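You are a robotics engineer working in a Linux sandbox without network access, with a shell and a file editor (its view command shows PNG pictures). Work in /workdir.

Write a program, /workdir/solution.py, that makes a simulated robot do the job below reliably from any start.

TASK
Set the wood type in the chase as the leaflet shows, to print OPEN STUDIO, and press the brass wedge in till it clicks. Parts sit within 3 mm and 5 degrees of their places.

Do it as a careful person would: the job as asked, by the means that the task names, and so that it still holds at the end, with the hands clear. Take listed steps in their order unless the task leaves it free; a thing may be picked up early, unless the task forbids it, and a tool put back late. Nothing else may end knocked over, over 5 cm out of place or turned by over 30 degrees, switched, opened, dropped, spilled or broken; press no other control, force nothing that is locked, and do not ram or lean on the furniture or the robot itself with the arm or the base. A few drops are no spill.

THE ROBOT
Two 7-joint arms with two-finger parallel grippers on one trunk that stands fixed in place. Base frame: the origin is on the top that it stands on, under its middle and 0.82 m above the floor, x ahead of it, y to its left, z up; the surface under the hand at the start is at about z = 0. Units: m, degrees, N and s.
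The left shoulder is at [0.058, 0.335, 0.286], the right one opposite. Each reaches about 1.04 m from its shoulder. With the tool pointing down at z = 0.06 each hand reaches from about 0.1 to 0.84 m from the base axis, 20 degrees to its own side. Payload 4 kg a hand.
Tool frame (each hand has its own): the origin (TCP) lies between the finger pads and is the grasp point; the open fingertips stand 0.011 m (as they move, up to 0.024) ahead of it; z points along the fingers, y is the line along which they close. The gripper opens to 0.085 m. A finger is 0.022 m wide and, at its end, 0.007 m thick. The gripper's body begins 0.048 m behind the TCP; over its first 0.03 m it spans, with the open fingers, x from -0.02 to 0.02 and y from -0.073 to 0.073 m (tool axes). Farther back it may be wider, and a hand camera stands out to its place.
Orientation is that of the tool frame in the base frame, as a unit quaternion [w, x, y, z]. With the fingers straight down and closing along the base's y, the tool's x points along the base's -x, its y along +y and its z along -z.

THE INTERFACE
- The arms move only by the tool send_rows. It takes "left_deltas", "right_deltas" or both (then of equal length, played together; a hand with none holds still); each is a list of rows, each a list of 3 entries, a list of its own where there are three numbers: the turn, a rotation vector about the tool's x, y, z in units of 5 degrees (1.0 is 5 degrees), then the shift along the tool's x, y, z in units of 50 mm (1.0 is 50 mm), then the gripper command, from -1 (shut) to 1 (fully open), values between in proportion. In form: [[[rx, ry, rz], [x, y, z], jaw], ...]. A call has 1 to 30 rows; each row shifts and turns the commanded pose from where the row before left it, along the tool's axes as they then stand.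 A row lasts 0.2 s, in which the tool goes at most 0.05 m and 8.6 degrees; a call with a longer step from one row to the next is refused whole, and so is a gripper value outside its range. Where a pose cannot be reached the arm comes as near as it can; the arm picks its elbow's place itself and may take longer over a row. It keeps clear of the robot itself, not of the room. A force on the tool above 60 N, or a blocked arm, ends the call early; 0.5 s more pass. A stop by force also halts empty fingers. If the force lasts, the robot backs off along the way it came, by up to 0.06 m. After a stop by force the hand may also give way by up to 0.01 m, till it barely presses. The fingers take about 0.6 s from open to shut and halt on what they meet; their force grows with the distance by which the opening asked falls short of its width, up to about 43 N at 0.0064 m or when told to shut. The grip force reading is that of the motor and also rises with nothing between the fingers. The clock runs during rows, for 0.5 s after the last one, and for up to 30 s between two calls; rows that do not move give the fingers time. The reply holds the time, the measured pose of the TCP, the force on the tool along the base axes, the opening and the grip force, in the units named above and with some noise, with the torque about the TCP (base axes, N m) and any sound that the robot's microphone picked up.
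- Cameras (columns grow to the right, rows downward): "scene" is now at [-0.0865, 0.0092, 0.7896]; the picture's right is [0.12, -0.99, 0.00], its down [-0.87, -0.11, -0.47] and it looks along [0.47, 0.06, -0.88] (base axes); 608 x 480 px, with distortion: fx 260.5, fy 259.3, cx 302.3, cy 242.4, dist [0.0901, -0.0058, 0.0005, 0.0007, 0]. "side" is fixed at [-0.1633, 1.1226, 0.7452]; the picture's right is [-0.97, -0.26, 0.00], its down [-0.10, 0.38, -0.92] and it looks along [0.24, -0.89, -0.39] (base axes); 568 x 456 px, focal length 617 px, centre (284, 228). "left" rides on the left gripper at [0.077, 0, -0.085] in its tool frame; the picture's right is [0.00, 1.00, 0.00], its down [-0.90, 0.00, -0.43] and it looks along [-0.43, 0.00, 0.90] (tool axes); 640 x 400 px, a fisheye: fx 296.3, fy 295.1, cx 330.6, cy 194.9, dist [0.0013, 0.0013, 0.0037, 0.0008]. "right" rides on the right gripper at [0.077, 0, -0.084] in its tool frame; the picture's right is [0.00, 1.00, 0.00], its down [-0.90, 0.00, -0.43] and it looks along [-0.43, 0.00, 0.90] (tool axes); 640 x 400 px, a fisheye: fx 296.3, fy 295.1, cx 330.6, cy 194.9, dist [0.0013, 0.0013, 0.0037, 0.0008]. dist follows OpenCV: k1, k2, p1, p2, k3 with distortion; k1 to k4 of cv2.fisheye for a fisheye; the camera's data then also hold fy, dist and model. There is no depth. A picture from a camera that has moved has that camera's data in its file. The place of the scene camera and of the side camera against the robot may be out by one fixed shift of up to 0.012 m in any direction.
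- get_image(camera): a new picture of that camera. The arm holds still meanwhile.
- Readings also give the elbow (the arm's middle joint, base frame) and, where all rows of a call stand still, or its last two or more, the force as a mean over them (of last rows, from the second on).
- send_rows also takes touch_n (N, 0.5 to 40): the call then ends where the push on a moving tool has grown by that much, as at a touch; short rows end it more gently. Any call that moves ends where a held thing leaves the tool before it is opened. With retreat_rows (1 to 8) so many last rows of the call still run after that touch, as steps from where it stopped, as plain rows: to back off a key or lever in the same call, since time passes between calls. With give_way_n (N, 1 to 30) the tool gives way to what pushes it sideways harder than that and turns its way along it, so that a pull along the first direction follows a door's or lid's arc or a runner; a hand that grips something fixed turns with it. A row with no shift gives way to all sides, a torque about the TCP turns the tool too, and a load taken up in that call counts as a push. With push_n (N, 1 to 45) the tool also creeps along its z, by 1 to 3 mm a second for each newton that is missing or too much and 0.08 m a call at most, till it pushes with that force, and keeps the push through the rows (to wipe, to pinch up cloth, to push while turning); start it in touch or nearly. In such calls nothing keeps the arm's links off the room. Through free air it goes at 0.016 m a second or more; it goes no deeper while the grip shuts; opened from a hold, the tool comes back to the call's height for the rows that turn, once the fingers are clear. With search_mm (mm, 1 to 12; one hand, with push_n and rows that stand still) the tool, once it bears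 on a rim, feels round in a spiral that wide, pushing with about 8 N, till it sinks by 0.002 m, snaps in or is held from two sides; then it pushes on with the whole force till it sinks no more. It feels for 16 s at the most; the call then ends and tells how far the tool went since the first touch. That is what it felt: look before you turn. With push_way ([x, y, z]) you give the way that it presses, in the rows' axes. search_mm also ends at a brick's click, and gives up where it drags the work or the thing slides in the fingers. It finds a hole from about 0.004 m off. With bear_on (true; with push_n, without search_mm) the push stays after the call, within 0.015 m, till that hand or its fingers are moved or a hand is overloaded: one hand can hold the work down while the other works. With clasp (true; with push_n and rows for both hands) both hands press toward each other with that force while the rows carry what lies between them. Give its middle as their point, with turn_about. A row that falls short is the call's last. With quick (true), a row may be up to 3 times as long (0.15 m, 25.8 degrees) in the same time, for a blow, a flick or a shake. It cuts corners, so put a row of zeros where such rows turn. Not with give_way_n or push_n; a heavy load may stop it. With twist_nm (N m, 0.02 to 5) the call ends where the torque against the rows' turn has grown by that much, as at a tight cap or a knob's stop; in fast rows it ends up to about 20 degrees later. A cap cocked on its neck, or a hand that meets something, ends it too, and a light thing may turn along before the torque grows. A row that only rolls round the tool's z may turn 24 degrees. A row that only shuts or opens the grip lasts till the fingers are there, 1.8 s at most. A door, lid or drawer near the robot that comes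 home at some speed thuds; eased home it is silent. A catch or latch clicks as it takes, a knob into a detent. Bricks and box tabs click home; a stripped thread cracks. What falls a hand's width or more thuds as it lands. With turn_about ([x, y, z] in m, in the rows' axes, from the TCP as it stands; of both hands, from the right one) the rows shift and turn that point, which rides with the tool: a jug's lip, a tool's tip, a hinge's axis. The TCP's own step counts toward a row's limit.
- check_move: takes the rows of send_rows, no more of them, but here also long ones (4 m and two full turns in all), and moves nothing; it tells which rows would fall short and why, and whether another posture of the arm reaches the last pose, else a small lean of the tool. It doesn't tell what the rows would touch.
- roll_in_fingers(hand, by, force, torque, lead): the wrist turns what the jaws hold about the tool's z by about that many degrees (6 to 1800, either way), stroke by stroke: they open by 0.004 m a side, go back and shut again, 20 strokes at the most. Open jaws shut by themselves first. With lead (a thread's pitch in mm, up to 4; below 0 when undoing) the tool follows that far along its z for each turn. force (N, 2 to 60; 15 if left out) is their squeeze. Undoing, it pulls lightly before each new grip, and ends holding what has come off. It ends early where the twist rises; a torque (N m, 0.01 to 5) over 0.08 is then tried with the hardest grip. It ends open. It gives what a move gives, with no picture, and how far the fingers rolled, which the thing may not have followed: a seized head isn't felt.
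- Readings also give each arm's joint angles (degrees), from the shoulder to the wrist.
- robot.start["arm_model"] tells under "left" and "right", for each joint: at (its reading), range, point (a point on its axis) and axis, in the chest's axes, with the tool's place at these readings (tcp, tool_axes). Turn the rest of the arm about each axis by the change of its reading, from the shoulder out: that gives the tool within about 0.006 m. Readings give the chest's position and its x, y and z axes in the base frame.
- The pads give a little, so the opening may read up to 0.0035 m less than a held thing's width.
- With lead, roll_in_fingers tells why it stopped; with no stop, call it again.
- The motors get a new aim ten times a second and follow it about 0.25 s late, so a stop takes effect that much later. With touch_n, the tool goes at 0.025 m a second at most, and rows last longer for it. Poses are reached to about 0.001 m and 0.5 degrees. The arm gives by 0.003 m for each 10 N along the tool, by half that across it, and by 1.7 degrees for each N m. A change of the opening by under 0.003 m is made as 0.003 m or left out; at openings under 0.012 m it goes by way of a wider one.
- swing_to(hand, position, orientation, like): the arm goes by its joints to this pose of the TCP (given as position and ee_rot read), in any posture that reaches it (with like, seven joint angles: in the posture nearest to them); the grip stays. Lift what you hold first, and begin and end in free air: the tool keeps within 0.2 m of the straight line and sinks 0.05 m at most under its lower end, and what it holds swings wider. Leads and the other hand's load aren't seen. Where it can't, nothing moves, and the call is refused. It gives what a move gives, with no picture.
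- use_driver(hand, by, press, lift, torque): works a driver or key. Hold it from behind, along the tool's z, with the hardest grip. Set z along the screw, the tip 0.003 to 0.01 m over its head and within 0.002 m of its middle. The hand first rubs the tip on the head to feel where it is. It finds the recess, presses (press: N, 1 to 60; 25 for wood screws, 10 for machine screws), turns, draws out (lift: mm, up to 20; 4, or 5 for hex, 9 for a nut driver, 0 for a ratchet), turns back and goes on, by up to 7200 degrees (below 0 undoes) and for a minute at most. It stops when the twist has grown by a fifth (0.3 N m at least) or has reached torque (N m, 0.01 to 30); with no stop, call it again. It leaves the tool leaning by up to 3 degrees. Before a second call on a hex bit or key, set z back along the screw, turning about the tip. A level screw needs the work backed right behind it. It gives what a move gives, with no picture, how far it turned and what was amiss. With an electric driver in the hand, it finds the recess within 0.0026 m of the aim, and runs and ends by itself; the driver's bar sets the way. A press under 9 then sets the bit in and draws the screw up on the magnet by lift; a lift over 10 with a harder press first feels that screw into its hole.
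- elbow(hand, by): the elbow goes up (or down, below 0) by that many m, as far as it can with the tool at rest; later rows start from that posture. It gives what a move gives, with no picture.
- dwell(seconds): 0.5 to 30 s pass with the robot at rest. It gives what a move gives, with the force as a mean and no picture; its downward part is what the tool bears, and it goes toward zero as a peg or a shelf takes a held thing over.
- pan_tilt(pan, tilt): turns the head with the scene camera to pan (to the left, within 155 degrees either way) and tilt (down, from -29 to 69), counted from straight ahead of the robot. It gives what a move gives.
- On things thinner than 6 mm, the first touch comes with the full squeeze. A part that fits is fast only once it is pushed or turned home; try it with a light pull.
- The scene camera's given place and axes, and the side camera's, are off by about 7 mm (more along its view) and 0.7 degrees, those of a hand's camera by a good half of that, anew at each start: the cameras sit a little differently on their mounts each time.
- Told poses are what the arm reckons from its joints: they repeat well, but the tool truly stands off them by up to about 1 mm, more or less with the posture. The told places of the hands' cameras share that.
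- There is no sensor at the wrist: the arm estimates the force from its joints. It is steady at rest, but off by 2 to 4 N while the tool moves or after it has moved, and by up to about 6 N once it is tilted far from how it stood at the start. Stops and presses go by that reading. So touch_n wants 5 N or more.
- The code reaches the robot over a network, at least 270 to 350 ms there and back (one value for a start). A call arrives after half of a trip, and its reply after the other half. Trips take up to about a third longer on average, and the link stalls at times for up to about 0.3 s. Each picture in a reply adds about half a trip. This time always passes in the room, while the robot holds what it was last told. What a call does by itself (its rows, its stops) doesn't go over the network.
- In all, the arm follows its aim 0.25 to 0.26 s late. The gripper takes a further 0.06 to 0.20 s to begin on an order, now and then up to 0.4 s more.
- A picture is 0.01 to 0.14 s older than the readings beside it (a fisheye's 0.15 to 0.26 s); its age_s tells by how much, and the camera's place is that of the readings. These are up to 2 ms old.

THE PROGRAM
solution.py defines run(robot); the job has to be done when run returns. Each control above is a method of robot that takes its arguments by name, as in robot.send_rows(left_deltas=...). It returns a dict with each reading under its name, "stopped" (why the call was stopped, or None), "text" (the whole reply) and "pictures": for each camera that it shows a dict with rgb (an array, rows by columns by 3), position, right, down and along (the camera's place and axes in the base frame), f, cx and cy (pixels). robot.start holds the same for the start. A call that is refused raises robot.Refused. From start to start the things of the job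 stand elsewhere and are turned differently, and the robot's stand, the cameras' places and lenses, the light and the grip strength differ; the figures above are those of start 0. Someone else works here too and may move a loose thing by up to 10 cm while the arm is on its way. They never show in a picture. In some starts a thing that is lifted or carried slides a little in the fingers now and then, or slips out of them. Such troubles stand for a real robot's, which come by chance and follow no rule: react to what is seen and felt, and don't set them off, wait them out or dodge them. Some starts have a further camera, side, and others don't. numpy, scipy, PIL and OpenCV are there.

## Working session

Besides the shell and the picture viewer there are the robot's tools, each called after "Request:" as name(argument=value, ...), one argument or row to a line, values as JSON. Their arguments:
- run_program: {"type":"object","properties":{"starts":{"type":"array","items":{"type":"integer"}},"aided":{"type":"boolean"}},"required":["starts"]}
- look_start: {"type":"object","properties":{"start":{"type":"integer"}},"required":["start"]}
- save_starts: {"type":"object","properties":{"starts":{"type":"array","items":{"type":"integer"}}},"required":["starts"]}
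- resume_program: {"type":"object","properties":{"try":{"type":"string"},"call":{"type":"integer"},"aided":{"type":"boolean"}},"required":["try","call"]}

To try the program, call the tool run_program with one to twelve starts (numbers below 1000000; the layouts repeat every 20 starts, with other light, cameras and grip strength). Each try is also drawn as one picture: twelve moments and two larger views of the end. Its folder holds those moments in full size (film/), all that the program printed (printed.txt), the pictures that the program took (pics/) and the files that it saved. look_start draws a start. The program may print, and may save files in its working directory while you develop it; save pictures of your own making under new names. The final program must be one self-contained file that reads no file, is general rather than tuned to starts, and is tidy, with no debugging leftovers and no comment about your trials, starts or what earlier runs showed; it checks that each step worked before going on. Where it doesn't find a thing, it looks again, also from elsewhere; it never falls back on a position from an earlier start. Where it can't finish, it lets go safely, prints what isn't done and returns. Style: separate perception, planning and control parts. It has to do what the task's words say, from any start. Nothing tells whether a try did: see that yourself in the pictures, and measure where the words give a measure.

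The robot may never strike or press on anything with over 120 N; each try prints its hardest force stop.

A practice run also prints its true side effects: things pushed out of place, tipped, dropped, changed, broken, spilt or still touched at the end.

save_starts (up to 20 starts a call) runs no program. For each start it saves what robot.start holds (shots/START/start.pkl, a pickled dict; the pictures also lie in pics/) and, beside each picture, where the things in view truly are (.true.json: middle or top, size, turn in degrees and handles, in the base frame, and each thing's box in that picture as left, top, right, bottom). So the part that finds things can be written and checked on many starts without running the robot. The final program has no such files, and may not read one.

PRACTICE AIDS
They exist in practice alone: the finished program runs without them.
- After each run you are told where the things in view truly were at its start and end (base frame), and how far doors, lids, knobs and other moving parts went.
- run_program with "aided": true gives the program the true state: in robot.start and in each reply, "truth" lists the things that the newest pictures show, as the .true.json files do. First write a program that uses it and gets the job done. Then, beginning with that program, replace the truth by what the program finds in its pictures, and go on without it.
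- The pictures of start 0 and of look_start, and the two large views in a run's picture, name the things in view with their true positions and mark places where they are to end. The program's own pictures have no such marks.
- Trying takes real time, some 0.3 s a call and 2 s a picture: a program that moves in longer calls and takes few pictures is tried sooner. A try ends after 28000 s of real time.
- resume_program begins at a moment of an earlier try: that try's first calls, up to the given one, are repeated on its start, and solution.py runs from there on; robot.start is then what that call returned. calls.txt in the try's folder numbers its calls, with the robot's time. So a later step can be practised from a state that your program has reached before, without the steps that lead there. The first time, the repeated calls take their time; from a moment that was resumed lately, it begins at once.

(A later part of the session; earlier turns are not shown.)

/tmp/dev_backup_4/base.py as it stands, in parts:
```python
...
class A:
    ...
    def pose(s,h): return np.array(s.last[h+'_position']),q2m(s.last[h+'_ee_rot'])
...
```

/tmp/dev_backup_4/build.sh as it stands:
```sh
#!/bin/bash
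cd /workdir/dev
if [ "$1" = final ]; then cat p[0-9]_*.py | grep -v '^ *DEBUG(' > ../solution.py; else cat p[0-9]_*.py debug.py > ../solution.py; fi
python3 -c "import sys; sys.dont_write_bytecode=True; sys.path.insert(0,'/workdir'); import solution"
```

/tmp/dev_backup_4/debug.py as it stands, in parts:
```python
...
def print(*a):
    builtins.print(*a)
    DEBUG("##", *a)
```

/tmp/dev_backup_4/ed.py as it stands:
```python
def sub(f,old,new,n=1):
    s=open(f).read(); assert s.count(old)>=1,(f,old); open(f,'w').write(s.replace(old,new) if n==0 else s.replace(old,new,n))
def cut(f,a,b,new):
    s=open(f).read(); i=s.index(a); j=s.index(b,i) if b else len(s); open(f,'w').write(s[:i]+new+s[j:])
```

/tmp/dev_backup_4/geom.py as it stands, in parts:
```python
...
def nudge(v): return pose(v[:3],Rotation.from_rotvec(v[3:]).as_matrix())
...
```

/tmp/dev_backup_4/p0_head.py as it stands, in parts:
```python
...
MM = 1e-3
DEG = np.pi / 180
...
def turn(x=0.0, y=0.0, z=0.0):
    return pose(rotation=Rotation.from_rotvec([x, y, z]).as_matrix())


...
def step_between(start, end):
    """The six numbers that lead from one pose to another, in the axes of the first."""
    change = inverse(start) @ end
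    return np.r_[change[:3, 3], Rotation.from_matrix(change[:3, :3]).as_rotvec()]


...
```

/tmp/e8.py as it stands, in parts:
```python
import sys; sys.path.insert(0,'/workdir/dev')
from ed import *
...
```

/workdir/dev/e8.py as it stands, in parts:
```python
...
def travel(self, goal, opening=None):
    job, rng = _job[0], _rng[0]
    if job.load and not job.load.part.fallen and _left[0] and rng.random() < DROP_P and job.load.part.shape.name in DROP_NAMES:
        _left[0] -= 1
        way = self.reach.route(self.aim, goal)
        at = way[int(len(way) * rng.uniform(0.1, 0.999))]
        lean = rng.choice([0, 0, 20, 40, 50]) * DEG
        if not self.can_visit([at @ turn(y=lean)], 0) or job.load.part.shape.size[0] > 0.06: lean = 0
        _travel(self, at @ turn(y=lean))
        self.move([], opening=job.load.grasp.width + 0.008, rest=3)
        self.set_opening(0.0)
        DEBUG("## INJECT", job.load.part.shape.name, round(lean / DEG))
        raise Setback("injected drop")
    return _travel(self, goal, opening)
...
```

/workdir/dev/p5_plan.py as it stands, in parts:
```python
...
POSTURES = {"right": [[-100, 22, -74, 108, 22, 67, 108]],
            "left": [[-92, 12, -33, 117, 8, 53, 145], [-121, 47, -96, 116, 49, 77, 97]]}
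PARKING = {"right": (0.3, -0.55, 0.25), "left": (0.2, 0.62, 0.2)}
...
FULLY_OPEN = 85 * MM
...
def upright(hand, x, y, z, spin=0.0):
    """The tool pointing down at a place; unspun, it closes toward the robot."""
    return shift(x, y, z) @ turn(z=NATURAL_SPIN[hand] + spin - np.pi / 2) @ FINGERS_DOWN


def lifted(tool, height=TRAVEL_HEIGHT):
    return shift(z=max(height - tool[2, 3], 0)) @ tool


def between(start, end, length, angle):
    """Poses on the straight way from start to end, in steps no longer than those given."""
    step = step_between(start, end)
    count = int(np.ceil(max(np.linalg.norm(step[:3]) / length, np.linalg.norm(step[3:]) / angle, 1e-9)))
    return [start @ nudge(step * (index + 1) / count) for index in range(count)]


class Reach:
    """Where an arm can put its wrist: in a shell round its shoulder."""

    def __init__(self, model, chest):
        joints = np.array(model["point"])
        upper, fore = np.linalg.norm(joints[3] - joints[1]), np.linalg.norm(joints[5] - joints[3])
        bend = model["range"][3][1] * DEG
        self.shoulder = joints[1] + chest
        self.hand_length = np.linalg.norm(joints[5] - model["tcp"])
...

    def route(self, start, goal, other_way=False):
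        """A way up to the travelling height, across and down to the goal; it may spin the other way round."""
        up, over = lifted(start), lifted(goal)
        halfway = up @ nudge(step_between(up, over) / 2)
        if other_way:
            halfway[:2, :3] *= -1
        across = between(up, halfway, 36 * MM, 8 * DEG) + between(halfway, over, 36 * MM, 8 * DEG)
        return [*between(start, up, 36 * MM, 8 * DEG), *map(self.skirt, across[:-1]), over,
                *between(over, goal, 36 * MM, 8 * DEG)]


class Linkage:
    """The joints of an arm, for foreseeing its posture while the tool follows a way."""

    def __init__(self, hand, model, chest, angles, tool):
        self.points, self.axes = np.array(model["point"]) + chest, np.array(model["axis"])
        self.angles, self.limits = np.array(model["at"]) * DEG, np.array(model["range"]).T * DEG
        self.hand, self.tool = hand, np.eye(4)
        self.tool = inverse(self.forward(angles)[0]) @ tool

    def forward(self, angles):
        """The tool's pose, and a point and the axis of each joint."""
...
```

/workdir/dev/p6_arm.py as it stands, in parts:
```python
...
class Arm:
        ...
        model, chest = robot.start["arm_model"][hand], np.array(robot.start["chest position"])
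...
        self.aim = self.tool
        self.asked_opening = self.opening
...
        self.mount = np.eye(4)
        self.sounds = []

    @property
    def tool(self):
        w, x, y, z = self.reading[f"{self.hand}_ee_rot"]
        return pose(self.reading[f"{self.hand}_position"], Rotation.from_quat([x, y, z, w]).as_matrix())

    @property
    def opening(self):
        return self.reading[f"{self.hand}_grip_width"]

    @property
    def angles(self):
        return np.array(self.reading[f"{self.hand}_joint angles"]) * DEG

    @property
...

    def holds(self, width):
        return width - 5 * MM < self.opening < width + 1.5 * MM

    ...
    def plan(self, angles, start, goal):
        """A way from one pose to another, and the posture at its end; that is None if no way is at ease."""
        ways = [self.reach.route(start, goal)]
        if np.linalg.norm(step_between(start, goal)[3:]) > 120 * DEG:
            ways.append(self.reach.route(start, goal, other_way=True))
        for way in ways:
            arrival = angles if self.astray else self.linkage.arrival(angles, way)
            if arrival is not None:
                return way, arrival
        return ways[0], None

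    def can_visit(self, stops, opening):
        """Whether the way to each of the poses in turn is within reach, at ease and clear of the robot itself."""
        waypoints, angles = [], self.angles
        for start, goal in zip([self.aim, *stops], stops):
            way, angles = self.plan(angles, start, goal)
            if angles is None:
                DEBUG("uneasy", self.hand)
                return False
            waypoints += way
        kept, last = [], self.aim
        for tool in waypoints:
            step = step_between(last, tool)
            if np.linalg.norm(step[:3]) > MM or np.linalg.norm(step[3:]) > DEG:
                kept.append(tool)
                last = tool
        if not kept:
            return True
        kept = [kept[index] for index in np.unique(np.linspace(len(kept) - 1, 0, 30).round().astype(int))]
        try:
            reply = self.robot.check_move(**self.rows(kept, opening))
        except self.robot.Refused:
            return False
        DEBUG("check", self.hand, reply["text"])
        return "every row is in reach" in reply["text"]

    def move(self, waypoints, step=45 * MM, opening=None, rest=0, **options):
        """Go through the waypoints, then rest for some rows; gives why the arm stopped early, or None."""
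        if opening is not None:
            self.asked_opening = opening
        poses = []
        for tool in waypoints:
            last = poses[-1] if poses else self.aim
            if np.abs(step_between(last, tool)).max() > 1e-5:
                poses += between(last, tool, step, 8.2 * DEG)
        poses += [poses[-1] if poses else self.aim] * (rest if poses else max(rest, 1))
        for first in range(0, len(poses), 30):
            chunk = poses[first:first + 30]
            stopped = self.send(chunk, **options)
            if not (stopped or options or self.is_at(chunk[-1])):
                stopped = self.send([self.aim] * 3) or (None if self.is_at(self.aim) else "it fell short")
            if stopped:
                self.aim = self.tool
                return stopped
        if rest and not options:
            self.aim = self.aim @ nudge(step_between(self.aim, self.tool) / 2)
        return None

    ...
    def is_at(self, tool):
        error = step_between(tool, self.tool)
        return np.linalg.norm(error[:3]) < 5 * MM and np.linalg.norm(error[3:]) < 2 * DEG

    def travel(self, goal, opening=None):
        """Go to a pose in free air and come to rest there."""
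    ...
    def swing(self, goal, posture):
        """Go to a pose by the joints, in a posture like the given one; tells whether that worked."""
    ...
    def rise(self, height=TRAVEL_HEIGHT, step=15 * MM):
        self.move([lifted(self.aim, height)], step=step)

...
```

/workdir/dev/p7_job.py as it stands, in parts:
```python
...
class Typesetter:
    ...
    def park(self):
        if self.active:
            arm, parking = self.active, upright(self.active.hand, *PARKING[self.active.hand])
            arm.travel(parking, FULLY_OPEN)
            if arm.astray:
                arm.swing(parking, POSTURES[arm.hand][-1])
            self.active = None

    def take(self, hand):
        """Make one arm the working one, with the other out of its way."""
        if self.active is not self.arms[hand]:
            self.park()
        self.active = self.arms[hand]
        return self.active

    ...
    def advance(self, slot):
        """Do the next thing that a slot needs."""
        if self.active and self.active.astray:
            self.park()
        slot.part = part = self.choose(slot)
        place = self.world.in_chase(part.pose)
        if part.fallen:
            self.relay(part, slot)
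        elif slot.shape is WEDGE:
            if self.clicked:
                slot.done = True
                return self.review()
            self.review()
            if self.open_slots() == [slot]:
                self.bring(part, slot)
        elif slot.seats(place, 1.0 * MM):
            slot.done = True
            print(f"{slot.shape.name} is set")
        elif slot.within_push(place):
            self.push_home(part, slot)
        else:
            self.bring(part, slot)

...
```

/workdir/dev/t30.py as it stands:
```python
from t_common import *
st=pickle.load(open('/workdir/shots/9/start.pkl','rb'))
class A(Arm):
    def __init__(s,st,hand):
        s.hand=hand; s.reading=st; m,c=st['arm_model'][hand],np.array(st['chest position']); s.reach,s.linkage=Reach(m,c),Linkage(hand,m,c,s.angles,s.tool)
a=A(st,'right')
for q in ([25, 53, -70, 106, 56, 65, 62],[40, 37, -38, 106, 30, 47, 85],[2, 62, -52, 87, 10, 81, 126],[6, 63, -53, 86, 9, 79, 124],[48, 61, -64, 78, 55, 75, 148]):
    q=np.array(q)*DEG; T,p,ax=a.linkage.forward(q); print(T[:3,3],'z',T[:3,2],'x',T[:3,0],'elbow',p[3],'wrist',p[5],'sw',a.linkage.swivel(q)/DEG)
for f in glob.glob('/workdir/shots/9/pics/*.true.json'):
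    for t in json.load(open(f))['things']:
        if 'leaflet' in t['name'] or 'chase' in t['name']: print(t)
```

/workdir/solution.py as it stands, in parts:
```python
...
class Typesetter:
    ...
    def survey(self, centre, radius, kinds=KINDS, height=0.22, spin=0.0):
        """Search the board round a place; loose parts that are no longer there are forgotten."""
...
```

Request:
resume_program(
  try="021_start33",
  call=519,
  aided=true,
)

```text
start 33: the program ran to its end; ended at 1457 s after 313 calls; force stops 0; side effects: none; picture: runs/026_start33/film.png
truly, at the start (base frame, m): type chase middle [0.306, 0.026, 0.034], turned -90.0 degrees; letter o block middle [0.304, 0.246, 0.038], turned -90.0 degrees; letter p block middle [0.375, 0.377, 0.038], turned -90.0 degrees; letter e block middle [0.233, 0.181, 0.038], turned -90.0 degrees; letter n block middle [0.304, 0.311, 0.038], turned -90.0 degrees; letter s block middle [0.231, 0.376, 0.038], turned -90.0 degrees; letter t block middle [0.377, 0.182, 0.038], turned -90.0 degrees; letter u block middle [0.376, 0.312, 0.038], turned -90.0 degrees; letter d block middle [0.232, 0.311, 0.038], turned -90.0 degrees; letter i block middle [0.305, 0.181, 0.038], turned -90.0 degrees; letter o block middle [0.232, 0.246, 0.038], turned -90.0 degrees; end spacer middle [0.377, -0.148, 0.036], turned -90.0 degrees; spacing strip middle [0.302, -0.234, 0.036], turned -90.0 degrees; locking wedge middle [0.237, -0.234, 0.037], turned -90.0 degrees; filbert brush middle [0.648, 0.303, 0.144], turned 126.0 degrees; round brush middle [0.638, 0.265, 0.114], turned -162.0 degrees
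truly, at the end (base frame, m): type chase middle [0.306, 0.026, 0.034], turned -90.0 degrees; letter o block middle [0.345, -0.042, 0.042], turned -90.0 degrees; letter p block middle [0.345, -0.011, 0.042], turned -90.0 degrees; letter e block middle [0.345, 0.019, 0.042], turned -90.0 degrees; letter n block middle [0.344, 0.049, 0.042], turned -90.0 degrees; letter s block middle [0.289, -0.042, 0.042], turned -90.0 degrees; letter t block middle [0.288, -0.012, 0.042], turned -90.0 degrees; letter u block middle [0.288, 0.018, 0.042], turned -89.0 degrees; letter d block middle [0.288, 0.051, 0.042], turned -88.0 degrees; letter i block middle [0.306, -0.118, 0.038], turned 91.0 degrees; letter o block middle [0.232, 0.244, 0.038], turned -90.0 degrees; end spacer middle [0.344, 0.086, 0.04], turned -90.0 degrees; spacing strip middle [0.317, 0.026, 0.04], turned -90.0 degrees; locking wedge middle [0.237, -0.234, 0.037], turned -90.0 degrees; sponge middle [0.273, -0.425, 0.018]; paint tube middle [0.238, 0.542, 0.011], turned 91.0 degrees
another try: O met something on its way into the chase
O is set
P is set
E is set
N is set
spacer is set
strip is set
S is set
T is set
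U is set
D is set
I lies tilted by 90 degrees
moving I to a better place
I lies tilted by 90 degrees
moving I to a better place
another try: the right arm stopped on its way: stopped in row 4 (right hand): the held thing left the tool; the commanded pose is now the measured one
I has slipped out of the fingers
I lies tilted by 90 degrees
moving I to a better place
another try: the right arm stopped on its way: it fell short
another try: the right arm stopped on its way: it fell short
another try: the right arm stopped on its way: it fell short
another try: the right arm stopped on its way: it fell short
another try: the right arm stopped on its way: it fell short
another try: the right arm stopped on its way: it fell short
another try: the right arm stopped on its way: it fell short
another try: the right arm stopped on its way: it fell short
another try: the right arm stopped on its way: it fell short
another try: the right arm stopped on its way: it fell short
another try: the right arm stopped on its way: it fell short
another try: the right arm stopped on its way: it fell short
another try: the right arm stopped on its way: it fell short
another try: the right arm stopped on its way: it fell short
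another try: the right arm stopped on its way: it fell short
another try: the right arm stopped on its way: it fell short
another try: the right arm stopped on its way: it fell short
another try: the right arm stopped on its way: it fell short
another try: the right arm stopped on its way: it fell short
another try: the right arm stopped on its way: it fell short
another try: the right arm stopped on its way: it fell short
not done, because I would not go into its place; still to be set: I, O, wedge
trouble in taking the hands away: the right arm stopped on its way: it fell short
trouble in taking the hands away: the right arm stopped on its way: it fell short
trouble in taking the hands away: the right arm stopped on its way: it fell short
```

```bash
cd /workdir/runs; n=$(grep -n "fell short" 026_start33/debug.txt | head -1 | cut -d: -f1); sed -n "$((n-16)),$((n+12))p" 026_start33/debug.txt | grep -v '^hit\|^refit' | sed 's/F\[[^]]*\]//' | cut -c1-220; tail -3 026_start33/debug.txt | cut -c1-200; grep -B12 "held thing left" 026_start33/debug.txt | grep -v '^hit\|^refit' | sed 's/F\[[^]]*\]//' | cut -c1-200 | head -14
```

```text
move 1316.1 r [303.2, -107.1, 53.1] e[-0.4, -0.7, -0.0]  w40.1    J[41, 54, -38, 106, 50, 77, -2] E[0.32, -0.11, 0.54]
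move 1318.0 r [303.7, -107.1, 126.6] e[0.1, -0.7, -0.4]  w40.1    J[38, 46, -42, 104, 45, 84, 4] E[0.3, -0.15, 0.58]
move 1321.2 r [305.1, -103.0, 126.4] e[0.4, -0.9, -0.6]  w40.1    J[26, 60, -62, 94, 48, 102, 82] E[0.39, -0.18, 0.5]
move 1323.3 r [305.1, -102.3, 126.5] e[0.4, -0.2, -0.5]  w40.1 elbow 0.069   J[36, 50, -39, 94, 37, 90, 96] E[0.32, -0.15, 0.56]
move 1326.7 r [305.7, -98.3, 126.3] e[-0.0, -0.5, -0.7]  w40.1    J[34, 66, -56, 86, 47, 112, 166] E[0.38, -0.12, 0.46]
move 1328.1 r [306.0, -97.9, 98.9] e[0.3, -0.1, 0.1]  w40.1    J[35, 68, -55, 87, 49, 109, 165] E[0.39, -0.12, 0.45]
move 1330.9 r [306.2, -98.2, 51.4] e[0.5, -0.4, 1.1]  w40.1 {'touch_n': 7}   J[36, 73, -52, 86, 52, 106, 164] E[0.39, -0.1, 0.41]
move 1332.4 r [306.2, -97.8, 50.1] e[0.5, 0.0, -0.2]  w53.7    J[36, 73, -52, 86, 52, 106, 164] E[0.39, -0.1, 0.41]
move 1334.6 r [306.1, -98.3, 94.4] e[0.4, -0.5, 0.1]  w54.1    J[35, 69, -54, 87, 49, 109, 166] E[0.38, -0.11, 0.44]
uneasy right
move 1336.5 r [305.9, -135.5, 116.7] e[0.6, -0.0, -0.4]  w84.7    J[31, 65, -59, 98, 52, 108, 174] E[0.39, -0.14, 0.47]
move 1337.7 r [305.0, -155.2, 123.0] e[-0.0, -0.9, -0.1]  w84.7    J[28, 65, -64, 104, 54, 109, 175] E[0.4, -0.16, 0.47]
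move 1338.8 r [304.6, -173.9, 128.4] e[-0.2, -0.7, -0.8]  w84.7    J[25, 68, -72, 110, 57, 114, 175] E[0.42, -0.18, 0.45]
move 1340.0 r [303.8, -193.2, 134.8] e[-0.7, -1.2, -0.4]  w84.7    J[22, 71, -79, 116, 58, 118, 176] E[0.43, -0.19, 0.43]
move 1341.2 r [303.7, -193.0, 134.6] e[-0.6, 17.9, -6.6]  w84.7    J[22, 71, -79, 116, 58, 118, 176] E[0.43, -0.19, 0.43]
move 1342.7 r [303.7, -193.0, 134.7] e[-0.6, 17.9, -6.5]  w84.7    J[22, 71, -79, 116, 58, 118, 176] E[0.43, -0.19, 0.43]
## another try: the right arm stopped on its way: it fell short
move 1343.8 r [303.7, -193.0, 134.7] e[0.0, 0.0, 0.0]  w84.7    J[22, 71, -79, 116, 58, 118, 176] E[0.43, -0.19, 0.43]
uneasy right
move 1345.2 r [303.7, -193.0, 134.7] e[0.0, 0.0, 0.0]  w84.7    J[22, 71, -79, 116, 58, 118, 176] E[0.43, -0.19, 0.43]
move 1346.3 r [302.1, -195.6, 135.3] e[-1.4, 17.2, -5.8]  w84.7    J[22, 71, -79, 117, 58, 117, 175] E[0.43, -0.19, 0.43]
move 1347.8 r [302.1, -195.6, 135.0] e[-1.4, 17.2, -6.1]  w84.7    J[22, 71, -79, 117, 58, 117, 175] E[0.43, -0.19, 0.43]
## another try: the right arm stopped on its way: it fell short
move 1348.9 r [302.1, -195.6, 135.0] e[0.0, 0.0, 0.0]  w84.7    J[22, 71, -79, 117, 58, 117, 175] E[0.43, -0.19, 0.43]
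uneasy right
move 1350.2 r [302.1, -195.6, 135.0] e[0.0, 0.0, 0.0]  w84.7    J[22, 71, -79, 117, 58, 117, 175] E[0.43, -0.19, 0.43]
move 1351.3 r [301.4, -198.6, 134.8] e[-0.6, 16.7, -6.6]  w84.7    J[22, 71, -80, 118, 58, 117, 176] E[0.43, -0.19, 0.43]
move 1352.8 r [301.4, -198.6, 134.8] e[-0.6, 16.7, -6.6]  w84.7    J[22, 71, -80, 118, 58, 117, 176] E[0.43, -0.19, 0.43]
## another try: the right arm stopped on its way: it fell short
move 1455.2 r [287.2, -261.8, 145.4] e[-34.2, 17.0, -6.6] F[5.0, 2.0, 2.6] w84.7    J[19, 72, -93, 138, 53, 117, 176] E[0.44, -0.21, 0.42]
move 1456.7 r [287.2, -261.8, 145.4] e[-34.2, 17.0, -6.6] F[5.0, 2.0, 2.6] w84.7    J[19, 72, -93, 138, 53, 117, 176] E[0.44, -0.21, 0.42]
## trouble in taking the hands away: the right arm stopped on its way: it fell short
relief [(90, 81), (90, 81), (90, -4), (90, -4)]
## I lies tilted by 90 degrees
plan right 19.020922247339023 [-38.   0.] [52.  0.] 0 [305. 157.  26.]
uneasy right
plan right 19.020922247339023 [-38.   0.] [52.  0.] 0 [ 306. -118.   26.]
check right every row is in reach
## moving I to a better place
move 1250.4 r [307.2, -103.7, 127.3] e[0.2, 0.0, 0.3]  w63.9    J[37, 47, -37, 96, 36, 87, 1] E[0.31, -0.15, 0.57]
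move 1251.9 r [307.5, -103.9, 100.5] e[0.5, -0.2, -0.6]  w54.1    J[37, 50, -36, 97, 38, 84, -1] E[0.32, -0.14, 0.56]
move 1254.8 r [307.4, -104.0, 53.7] e[0.4, -0.3, 0.6]  w54.1 {'touch_n': 7}   J[39, 55, -34, 98, 40, 79, -3] E[0.33, -0.12, 0.53]
move 1256.3 r [307.4, -104.1, 53.6] e[0.4, -0.4, 0.5]  w40.1    J[39, 54, -34, 98, 40, 78, -4] E[0.33, -0.12, 0.53]
move 1258.2 r [307.6, -104.5, 127.6] e[0.6, -0.8, 0.6]  w40.1    J[37, 47, -37, 97, 37, 86, 1] E[0.31, -0.15, 0.58]
move 1259.9 r [306.8, -103.7, 127.6] e[0.4, -2.9, 0.6]  w0.0  stopped in row 4 (right hand): the held thing left the tool; the commanded pose is now the measured one  J[33, 50, -42, 95, 38, 91, 21] E[
## another try: the right arm stopped on its way: stopped in row 4 (right hand): the held thing left the tool; the commanded pose is now the measured one
```

```bash
cd /workdir/dev; cat > /tmp/e9.py <<'EOF'
import sys; sys.path.insert(0,'/workdir/dev')
from ed import *
cut('p5_plan.py','    def route(self','class Linkage','''    def routes(self, start, goal):
        """Ways up to the travelling height, across and down to the goal.

        The tool turns along the way, at its beginning or at its end, and far turns may go either way round.
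        """
        up, over = lifted(start), lifted(goal)
        step = step_between(up, over)
        angle, halfway = np.linalg.norm(step[3:]), up @ nudge(step / 2)
        stretches = [(up, over), (up, up), (over, over)][:3 if angle > 20 * DEG else 1]
        middles = [halfway, halfway @ turn(z=np.pi)][:2 if angle > 120 * DEG else 1]
        for (first, last), middle in itertools.product(stretches, middles):
            places = first[:3, 3], (first + last)[:3, 3] / 2, last[:3, 3]
            turning = [pose(place, tool[:3, :3]) for place, tool in zip(places, (up, middle, over))]
            across = through([up, *turning, over])
            yield [*through([start, up]), *map(self.skirt, across[:-1]), over, *through([over, goal])]


''')
cut('p5_plan.py','def between(','class Reach','''def through(waypoints, length=36 * MM, angle=8 * DEG):
    """Poses on the straight ways from the first waypoint on, in steps no longer than those given."""
    poses = []
    for start, end in zip(waypoints, waypoints[1:]):
        step = step_between(start, end)
        count = int(np.ceil(max(np.linalg.norm(step[:3]) / length, np.linalg.norm(step[3:]) / angle) - 1e-3))
        poses += [start @ nudge(step * (index + 1) / count) for index in range(count)]
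    return poses


''')
cut('p6_arm.py','        ways = [self.reach.route(start','    def can_visit','''        ways = list(self.reach.routes(start, goal))
        for way in ways:
            arrival = angles if self.astray else self.linkage.arrival(angles, way)
            if arrival is not None:
                return way, arrival
        return ways[0], None

''')
sub('p6_arm.py','''        poses = []
        for tool in waypoints:
            last = poses[-1] if poses else self.aim
            if np.abs(step_between(last, tool)).max() > 1e-5:
                poses += between(last, tool, step, 8.2 * DEG)
''','''        poses = through([self.aim, *waypoints], step, 8.2 * DEG)
''')
sub('p6_arm.py','''    def holds(self''','''    @property
    def cramped(self):
        """Whether a joint is at the end of its range."""
        return np.abs(self.angles - self.linkage.limits).min() < 2 * DEG

    def holds(self''')
sub('p7_job.py','''            arm.travel(parking, FULLY_OPEN)
            if arm.astray:
''','''            if arm.cramped:
                arm.rise(0.2)
            else:
                arm.travel(parking, FULLY_OPEN)
            if arm.astray or not arm.is_at(parking):
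''')
sub('p7_job.py','''                arm.swing(parking, POSTURES[arm.hand][-1])
            self.active = None''','''                if not arm.swing(parking, POSTURES[arm.hand][-1]):
                    arm.travel(parking, FULLY_OPEN)
            self.active = None''')
sub('p7_job.py',"if self.active and self.active.astray:","if self.active and (self.active.astray or self.active.cramped):")
sub('e8.py',"self.reach.route(self.aim, goal)","next(self.reach.routes(self.aim, goal))")
EOF
python3 /tmp/e9.py; grep -n "between(" p*.py | grep -v step_between; sed -n '/def park/,/def take/p' p7_job.py; ./build.sh; python3 - <<'EOF'
import os; os.chdir('/workdir/dev')
exec(open('t30.py').read().split("for q in")[0])
a.__class__.astray=False
for q in ([35, 69, -54, 87, 49, 109, 166],[22, 71, -79, 116, 58, 116, 174]):
    q=np.array(q)*DEG; T=a.linkage.forward(q)[0]
    t=time.time()
    for w in a.reach.routes(T,upright('right',*PARKING['right'])):
        r=a.linkage.arrival(q,w); print(len(w), None if r is None else (r/DEG).round(), round(time.time()-t,2))
EOF
grep -h " J\[" /workdir/runs/021*/debug.txt | sed 's/.*J\[\([^]]*\)\].*/\1/' | awk -F', ' '{if($4>m)m=$4} END{print "max J4",m}'
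```

```text
    def park(self):
        if self.active:
            arm, parking = self.active, upright(self.active.hand, *PARKING[self.active.hand])
            if arm.cramped:
                arm.rise(0.2)
            else:
                arm.travel(parking, FULLY_OPEN)
            if arm.astray or not arm.is_at(parking):
                if not arm.swing(parking, POSTURES[arm.hand][-1]):
                    arm.travel(parking, FULLY_OPEN)
            self.active = None

    def take(self, hand):
25 None 0.14
27 [-103.   24.  -81.  110.   26.   68.  103.] 0.33
39 None 0.46
41 [-103.   33.  -90.  110.   34.   74.   92.] 0.59
39 None 0.68
41 None 0.76
18 None 0.06
30 None 0.13
29 None 0.19
41 None 0.25
29 None 0.31
41 None 0.38
max J4 142
```

```bash
cd /workdir/dev; cat > /tmp/e10.py <<'EOF'
import sys; sys.path.insert(0,'/workdir/dev')
from ed import *
sub('p6_arm.py','''        """Whether a joint is at the end of its range."""
        return np.abs(self.angles - self.linkage.limits).min() < 2 * DEG
''','''        """Whether a joint of the wrist is at the end of its range."""
        return np.abs(self.angles - self.linkage.limits)[:, 4:].min() < 2 * DEG
''')
cut('p7_job.py','    def park(self):','    def take(','''    def park(self):
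        """Take the working arm out of the way; by its joints if it can't otherwise regain its posture."""
        if self.active:
            arm, parking = self.active, upright(self.active.hand, *PARKING[self.active.hand])
            if arm.cramped:
                arm.rise(0.2)
                arm.swing(parking, POSTURES[arm.hand][-1])
            arm.travel(parking, FULLY_OPEN)
            if arm.astray:
                arm.swing(parking, POSTURES[arm.hand][-1])
            self.active = None

''')
EOF
python3 /tmp/e10.py; ./build.sh; python3 t25.py 0 1 2 3 4 5 6 7 8 9 10 11 12 13 14 15 16 17 18 19 | grep -c '[0-2]'; python3 t25.py 0 1 2 3 4 5 6 7 8 9 10 11 12 13 14 15 16 17 18 19 | cut -d']' -f2 | grep '[0-2]'; grep -n "" ../runs/026_start33/calls.txt | awk '$2>1339 && $2<1344' | cut -c1-100
```

```text
20
741:741 1340.0 s send_rows
742:742 1341.2 s send_rows
743:743 1342.7 s send_rows
744:744 1343.8 s send_rows
```

```bash
cd /workdir/dev; cat > e9.py <<'EOF'


# ---- development harness: resume with the right arm at work, and look into the chase first
_init, _begin = Typesetter.__init__, Typesetter.begin
def init(self, robot):
    _init(self, robot); self.active = self.arms["right"]
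def begin(self):
    _begin(self); self.survey(self.world.chase.pose[:3, 3], 0.2)
Typesetter.__init__, Typesetter.begin = init, begin
EOF
cat p[0-9]_*.py debug.py e9.py > ../solution.py
```

```text
(no output)
```

Request:
resume_program(
  try="026_start33",
  call=743,
  aided=true,
)

```text
start 33: the program ran to its end; ended at 1517 s after 94 calls; force stops 0; side effects: none; picture: runs/027_start33/film.png
truly, at the start (base frame, m): type chase middle [0.306, 0.026, 0.034], turned -90.0 degrees; letter o block middle [0.304, 0.246, 0.038], turned -90.0 degrees; letter p block middle [0.375, 0.377, 0.038], turned -90.0 degrees; letter e block middle [0.233, 0.181, 0.038], turned -90.0 degrees; letter n block middle [0.304, 0.311, 0.038], turned -90.0 degrees; letter s block middle [0.231, 0.376, 0.038], turned -90.0 degrees; letter t block middle [0.377, 0.182, 0.038], turned -90.0 degrees; letter u block middle [0.376, 0.312, 0.038], turned -90.0 degrees; letter d block middle [0.232, 0.311, 0.038], turned -90.0 degrees; letter i block middle [0.305, 0.181, 0.038], turned -90.0 degrees; letter o block middle [0.232, 0.246, 0.038], turned -90.0 degrees; end spacer middle [0.377, -0.148, 0.036], turned -90.0 degrees; spacing strip middle [0.302, -0.234, 0.036], turned -90.0 degrees; locking wedge middle [0.237, -0.234, 0.037], turned -90.0 degrees; filbert brush middle [0.648, 0.303, 0.144], turned 126.0 degrees; round brush middle [0.638, 0.265, 0.114], turned -162.0 degrees
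truly, at the end (base frame, m): type chase middle [0.306, 0.026, 0.034], turned -90.0 degrees; letter o block middle [0.345, -0.041, 0.042], turned -90.0 degrees; letter p block middle [0.345, -0.011, 0.042], turned -90.0 degrees; letter e block middle [0.345, 0.019, 0.042], turned -90.0 degrees; letter n block middle [0.344, 0.049, 0.042], turned -90.0 degrees; letter s block middle [0.283, -0.042, 0.042], turned -89.0 degrees; letter t block middle [0.283, -0.012, 0.042], turned -89.0 degrees; letter u block middle [0.282, 0.018, 0.042], turned -89.0 degrees; letter d block middle [0.282, 0.051, 0.042], turned -89.0 degrees; letter i block middle [0.325, -0.114, 0.038], turned -24.0 degrees; letter o block middle [0.232, 0.244, 0.038], turned -89.0 degrees; end spacer middle [0.344, 0.086, 0.04], turned -90.0 degrees; spacing strip middle [0.316, 0.026, 0.04], turned -90.0 degrees; locking wedge middle [0.237, -0.234, 0.037], turned -90.0 degrees; paint tube middle [0.238, 0.542, 0.011], turned 91.0 degrees; paint tube middle [0.286, 0.542, 0.011], turned 91.0 degrees
not done, because the chase can't be measured with the hand's camera; still to be set: O, P, E, N, spacer, strip, S, T, U, D, I, O, wedge
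```

```bash
cd /workdir/runs; sed 's/F\[[^]]*\]//' 027_start33/debug.txt | grep -v '^check' | cut -c1-250 | head -34
```

```text
move 1348.4 r [291.2, -133.0, 127.2] e[-1.9, -1.3, -72.8]  w85.3    J[24, 74, -80, 101, 55, 118, 175] E[0.43, -0.18, 0.41]
move 1349.9 r [291.1, -133.0, 126.9] e[-2.0, -1.3, -73.1]  w85.3    J[24, 74, -80, 101, 55, 118, 175] E[0.43, -0.18, 0.41]
move 1356.4 r [299.7, -550.0, 249.7] e[-0.3, 0.0, -0.3]  w85.3 swing   J[-101, 19, -74, 110, 20, 66, 109] E[0.02, -0.46, 0.69]
move 1357.9 r [300.0, -549.9, 249.6] e[0.0, 0.1, -0.4]  w85.3    J[-101, 19, -74, 110, 20, 66, 109] E[0.02, -0.46, 0.69]
move 1359.4 r [300.4, -549.6, 249.6] e[0.4, 0.4, -0.4]  w85.3    J[-100, 19, -73, 110, 20, 66, 109] E[0.03, -0.46, 0.69]
move 1360.6 r [300.3, -549.5, 249.7] e[0.3, 0.5, -0.3]  w85.3 swing   J[-100, 19, -73, 110, 20, 66, 109] E[0.03, -0.46, 0.69]
move 1364.3 l [199.5, 619.9, 199.6] e[-0.5, -0.1, -0.4]  w84.7    J[-116, 62, -108, 116, 57, 92, 85] E[-0.11, 0.65, 0.49]
move 1368.8 l [200.2, 619.8, 200.1] e[0.2, -0.2, 0.1]  w84.7 swing   J[-91, 12, -31, 116, 8, 53, 146] E[0.05, 0.42, 0.7]
move 1372.7 l [200.1, 619.6, 200.0] e[0.1, -0.4, 0.0]  w84.7 swing   J[-120, 47, -96, 116, 48, 76, 98] E[-0.1, 0.58, 0.58]
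move 1376.3 l [200.3, 619.7, 199.6] e[0.2, 0.1, -0.4]  w84.7 elbow -0.083   J[-117, 60, -106, 116, 56, 90, 86] E[-0.11, 0.64, 0.51]
move 1378.3 l [231.1, 461.0, 191.5] e[-0.2, 0.1, -0.2]  w84.7    J[-105, 45, -111, 132, 44, 74, 61] E[-0.03, 0.61, 0.59]
move 1380.0 l [231.1, 461.1, 191.2] e[-0.2, 0.2, -0.5]  w84.7 elbow -0.065   J[-96, 58, -119, 132, 48, 87, 47] E[0.01, 0.68, 0.51]
move 1381.6 l [249.6, 366.1, 186.2] e[-0.4, 0.4, -0.5]  w84.7    J[-80, 45, -115, 136, 43, 73, 32] E[0.1, 0.62, 0.59]
move 1383.3 l [250.1, 365.9, 186.4] e[0.1, 0.2, -0.3]  w84.7 elbow -0.059   J[-73, 55, -120, 136, 46, 83, 20] E[0.15, 0.66, 0.53]
move 1385.5 l [268.6, 271.7, 181.3] e[-0.1, 1.2, -0.4]  w84.7    J[-52, 45, -109, 134, 45, 71, 8] E[0.23, 0.57, 0.59]
move 1387.3 l [268.8, 271.6, 181.3] e[0.1, 1.1, -0.4]  w84.7 elbow -0.073   J[-44, 57, -116, 134, 49, 84, -5] E[0.3, 0.58, 0.52]
move 1389.9 l [311.2, 49.8, 169.6] e[-1.2, 1.4, -0.4]  w84.7    J[-1, 55, -90, 110, 56, 79, -16] E[0.4, 0.35, 0.54]
move 1392.9 l [311.1, 49.5, 169.5] e[-0.7, 0.4, -0.3]  w84.7 elbow -0.066   J[1, 64, -100, 110, 63, 90, -23] E[0.44, 0.34, 0.47]
move 1395.6 l [286.2, 34.1, 129.5] e[-0.2, 0.7, -0.5]  w84.7    J[5, 57, -86, 114, 60, 74, -83] E[0.41, 0.31, 0.52]
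move 1400.0 l [325.4, 34.3, 129.1] e[0.0, 0.8, -0.8]  w84.7    J[3, 72, -98, 109, 70, 91, 6] E[0.46, 0.32, 0.43]
move 1401.7 l [325.1, 34.0, 129.5] e[-0.3, 0.5, -0.4]  w84.7 elbow 0.071   J[2, 62, -88, 109, 64, 80, 11] E[0.43, 0.33, 0.49]
move 1403.6 l [337.9, 34.4, 129.2] e[-0.5, 1.0, -0.8]  w84.7    J[2, 66, -92, 108, 67, 85, 41] E[0.44, 0.33, 0.46]
mount left [1.9, -2.1, 9.6, 0.2, 0.2, 0.1] [305.3 27.2 26.0] yaw -89.75 tilt 0.0 s0.81
move 1408.5 l [305.4, 266.4, 219.6] e[1.2, -0.8, -0.4]  w84.7    J[-47, 51, -113, 124, 46, 85, 8] E[0.27, 0.58, 0.55]
hit L [376.3 247.8 26.0] yaw -89.81 tilt 0.0 s1.00 ncc0.90 r1.46
hit R [303.7 377.9 26.1] yaw -89.80 tilt 0.0 s1.00 ncc0.81 r1.46
hit O [232.0 245.2 26.1] yaw 90.08 tilt 0.0 s0.87 ncc0.72 r1.33
hit L [383.9 255.3 25.9] yaw 90.18 tilt 0.0 s0.89 ncc0.71 r0.00
hit D [232.1 245.1 26.0] yaw 90.31 tilt 0.0 s0.81 ncc0.67 r1.20
hit D [232.0 245.2 26.0] yaw -90.05 tilt 0.0 s0.74 ncc0.67 r1.18
hit I [376.5 237.6 26.0] yaw 90.10 tilt 0.0 s0.96 ncc0.55 r1.11
hit L [364.5 247.8 26.0] yaw -90.50 tilt 0.0 s0.55 ncc0.52 r0.00
hit I [371.7 226.6 26.0] yaw 89.76 tilt 0.0 s0.71 ncc0.52 r0.00
hit P [316.9 381.0 26.0] yaw 120.87 tilt 0.0 s0.52 ncc0.51 r0.96
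```

View /workdir/runs/027_start33/film.png

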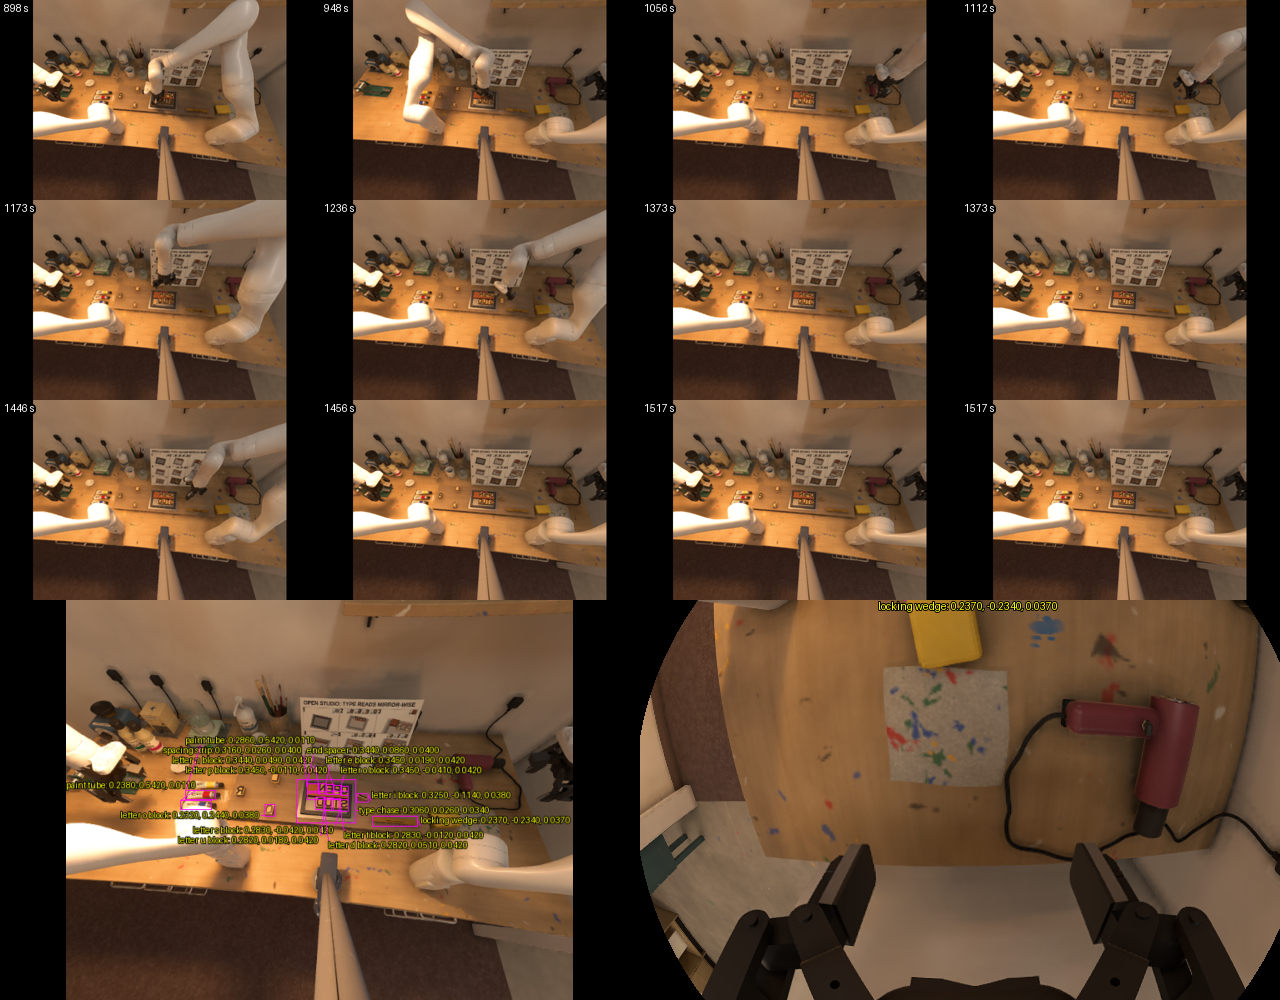

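```bash
cd /workdir/dev; wc -l p*.py; cat p6_arm.py
```

```text
    86 p0_head.py
   157 p1_shapes.py
   298 p2_vision.py
   246 p3_world.py
   176 p4_fallen.py
   410 p5_plan.py
   175 p6_arm.py
   505 p7_job.py
    43 pfit.py
  2096 total
# ======================================================================================
# Control: the arms
# ======================================================================================

class Setback(Exception):
    """A step didn't come out as planned; the job looks again and has another try."""


class GiveUp(Exception):
    """The job can't be finished."""


class Arm:
    """One arm: its moves in the base frame, its gripper and its camera."""

    def __init__(self, robot, hand):
        self.robot, self.hand, self.reading = robot, hand, robot.start
        model, chest = robot.start["arm_model"][hand], np.array(robot.start["chest position"])
        self.reach, self.linkage = Reach(model, chest), Linkage(hand, model, chest, self.angles, self.tool)
        self.aim = self.tool
        self.asked_opening = self.opening
        self.tool_in_camera = inverse(View(self.picture()).told) @ self.tool
        self.mount = np.eye(4)
        self.sounds = []

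    @property
    def tool(self):
        w, x, y, z = self.reading[f"{self.hand}_ee_rot"]
        return pose(self.reading[f"{self.hand}_position"], Rotation.from_quat([x, y, z, w]).as_matrix())

    @property
    def opening(self):
        return self.reading[f"{self.hand}_grip_width"]

    @property
    def angles(self):
        return np.array(self.reading[f"{self.hand}_joint angles"]) * DEG

    @property
    def astray(self):
        """Whether the elbow has swung inward or the wrist has flipped; only a swing by the joints mends that."""
        return min(self.linkage.swivel(self.angles), self.angles[5]) < 3 * DEG

    @property
    def cramped(self):
        """Whether a joint of the wrist is at the end of its range."""
        return np.abs(self.angles - self.linkage.limits)[:, 4:].min() < 2 * DEG

    def holds(self, width):
        return width - 5 * MM < self.opening < width + 1.5 * MM

    def picture(self):
        return self.robot.get_image(camera=self.hand)["pictures"][self.hand]

    def look(self):
        picture = self.picture()
        return View(picture, self.mount, View(picture).told @ self.tool_in_camera, self.opening)

    def rows(self, poses, opening):
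        jaw = float(np.clip(2 * opening / FULLY_OPEN - 1, -1, 1))
        steps = [step_between(a, b) for a, b in zip([self.aim, *poses], poses)]
        return {f"{self.hand}_deltas": [[(step[3:] / (5 * DEG)).tolist(), (step[:3] / (50 * MM)).tolist(), jaw]
                                        for step in steps]}

    def plan(self, angles, start, goal):
        """A way from one pose to another, and the posture at its end; that is None if no way is at ease."""
        ways = list(self.reach.routes(start, goal))
        for way in ways:
            arrival = angles if self.astray else self.linkage.arrival(angles, way)
            if arrival is not None:
                return way, arrival
        return ways[0], None

    def can_visit(self, stops, opening):
        """Whether the way to each of the poses in turn is within reach, at ease and clear of the robot itself."""
        waypoints, angles = [], self.angles
        for start, goal in zip([self.aim, *stops], stops):
            way, angles = self.plan(angles, start, goal)
            if angles is None:
                DEBUG("uneasy", self.hand)
                return False
            waypoints += way
        kept, last = [], self.aim
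        for tool in waypoints:
            step = step_between(last, tool)
            if np.linalg.norm(step[:3]) > MM or np.linalg.norm(step[3:]) > DEG:
                kept.append(tool)
                last = tool
        if not kept:
            return True
        kept = [kept[index] for index in np.unique(np.linspace(len(kept) - 1, 0, 30).round().astype(int))]
        try:
            reply = self.robot.check_move(**self.rows(kept, opening))
        except self.robot.Refused:
            return False
        DEBUG("check", self.hand, reply["text"])
        return "every row is in reach" in reply["text"]

    def move(self, waypoints, step=45 * MM, opening=None, rest=0, **options):
        """Go through the waypoints, then rest for some rows; gives why the arm stopped early, or None."""
        if opening is not None:
            self.asked_opening = opening
        poses = through([self.aim, *waypoints], step, 8.2 * DEG)
        poses += [poses[-1] if poses else self.aim] * (rest if poses else max(rest, 1))
        for first in range(0, len(poses), 30):
            chunk = poses[first:first + 30]
            stopped = self.send(chunk, **options)
            if not (stopped or options or self.is_at(chunk[-1])):
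                stopped = self.send([self.aim] * 3) or (None if self.is_at(self.aim) else "it fell short")
            if stopped:
                self.aim = self.tool
                return stopped
        if rest and not options:
            self.aim = self.aim @ nudge(step_between(self.aim, self.tool) / 2)
        return None

    def send(self, poses, **options):
        self.reading = self.robot.send_rows(**self.rows(poses, self.asked_opening), **options)
        self.sounds += [self.reading["heard"]] if self.reading.get("heard") else []
        self.aim = poses[-1]
        DEBUG("move", self, poses[-1], options)
        return self.reading["stopped"]

    def is_at(self, tool):
        error = step_between(tool, self.tool)
        return np.linalg.norm(error[:3]) < 5 * MM and np.linalg.norm(error[3:]) < 2 * DEG

    def travel(self, goal, opening=None):
        """Go to a pose in free air and come to rest there."""
        way = self.plan(self.angles, self.aim, goal)[0]
        while way:
            count = len(way) if self.astray else self.mind_elbow(way)
            stopped = self.move(way[:count], opening=opening, rest=int(count == len(way)))
            if stopped:
                raise Setback(f"the {self.hand} arm stopped on its way: {stopped}")
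            way = way[count:]

    def mind_elbow(self, way):
        """Swing the elbow if the way asks for it; gives how many of its poses may then follow."""
        wanted = self.linkage.next_leg(self.angles, way)[0]
        rise = (self.linkage.elbow(wanted) - self.linkage.elbow(self.angles))[2]
        if abs(rise) > 0.01:
            self.reading = self.robot.elbow(hand=self.hand, by=float(rise))
            DEBUG("move", self, self.aim, f"elbow {rise:.3f}")
        return max(len(self.linkage.postures(self.angles, way)) - 1, 1)

    def swing(self, goal, posture):
        """Go to a pose by the joints, in a posture like the given one; tells whether that worked."""
        x, y, z, w = Rotation.from_matrix(goal[:3, :3]).as_quat()
        try:
            self.reading = self.robot.swing_to(hand=self.hand, position=goal[:3, 3].tolist(),
                                               orientation=[w, x, y, z], like=posture)
        except self.robot.Refused:
            return False
        DEBUG("move", self, goal, "swing")
        self.aim = self.tool
        return not self.reading["stopped"]

    def feel(self, goal, step=4 * MM):
        """Go slowly and straight to a pose, or till something is touched; gives the way left."""
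        self.move([goal], step=step, touch_n=7)
        return np.linalg.norm(goal[:3, 3] - self.tool[:3, 3])

    def press(self, force):
        """Press along the fingers with a force, for a moment."""
        self.move([], rest=8, push_n=force)
        self.aim = self.tool

    def rise(self, height=TRAVEL_HEIGHT, step=15 * MM):
        self.move([lifted(self.aim, height)], step=step)

    def set_opening(self, opening):
        self.move([], opening=opening)
```

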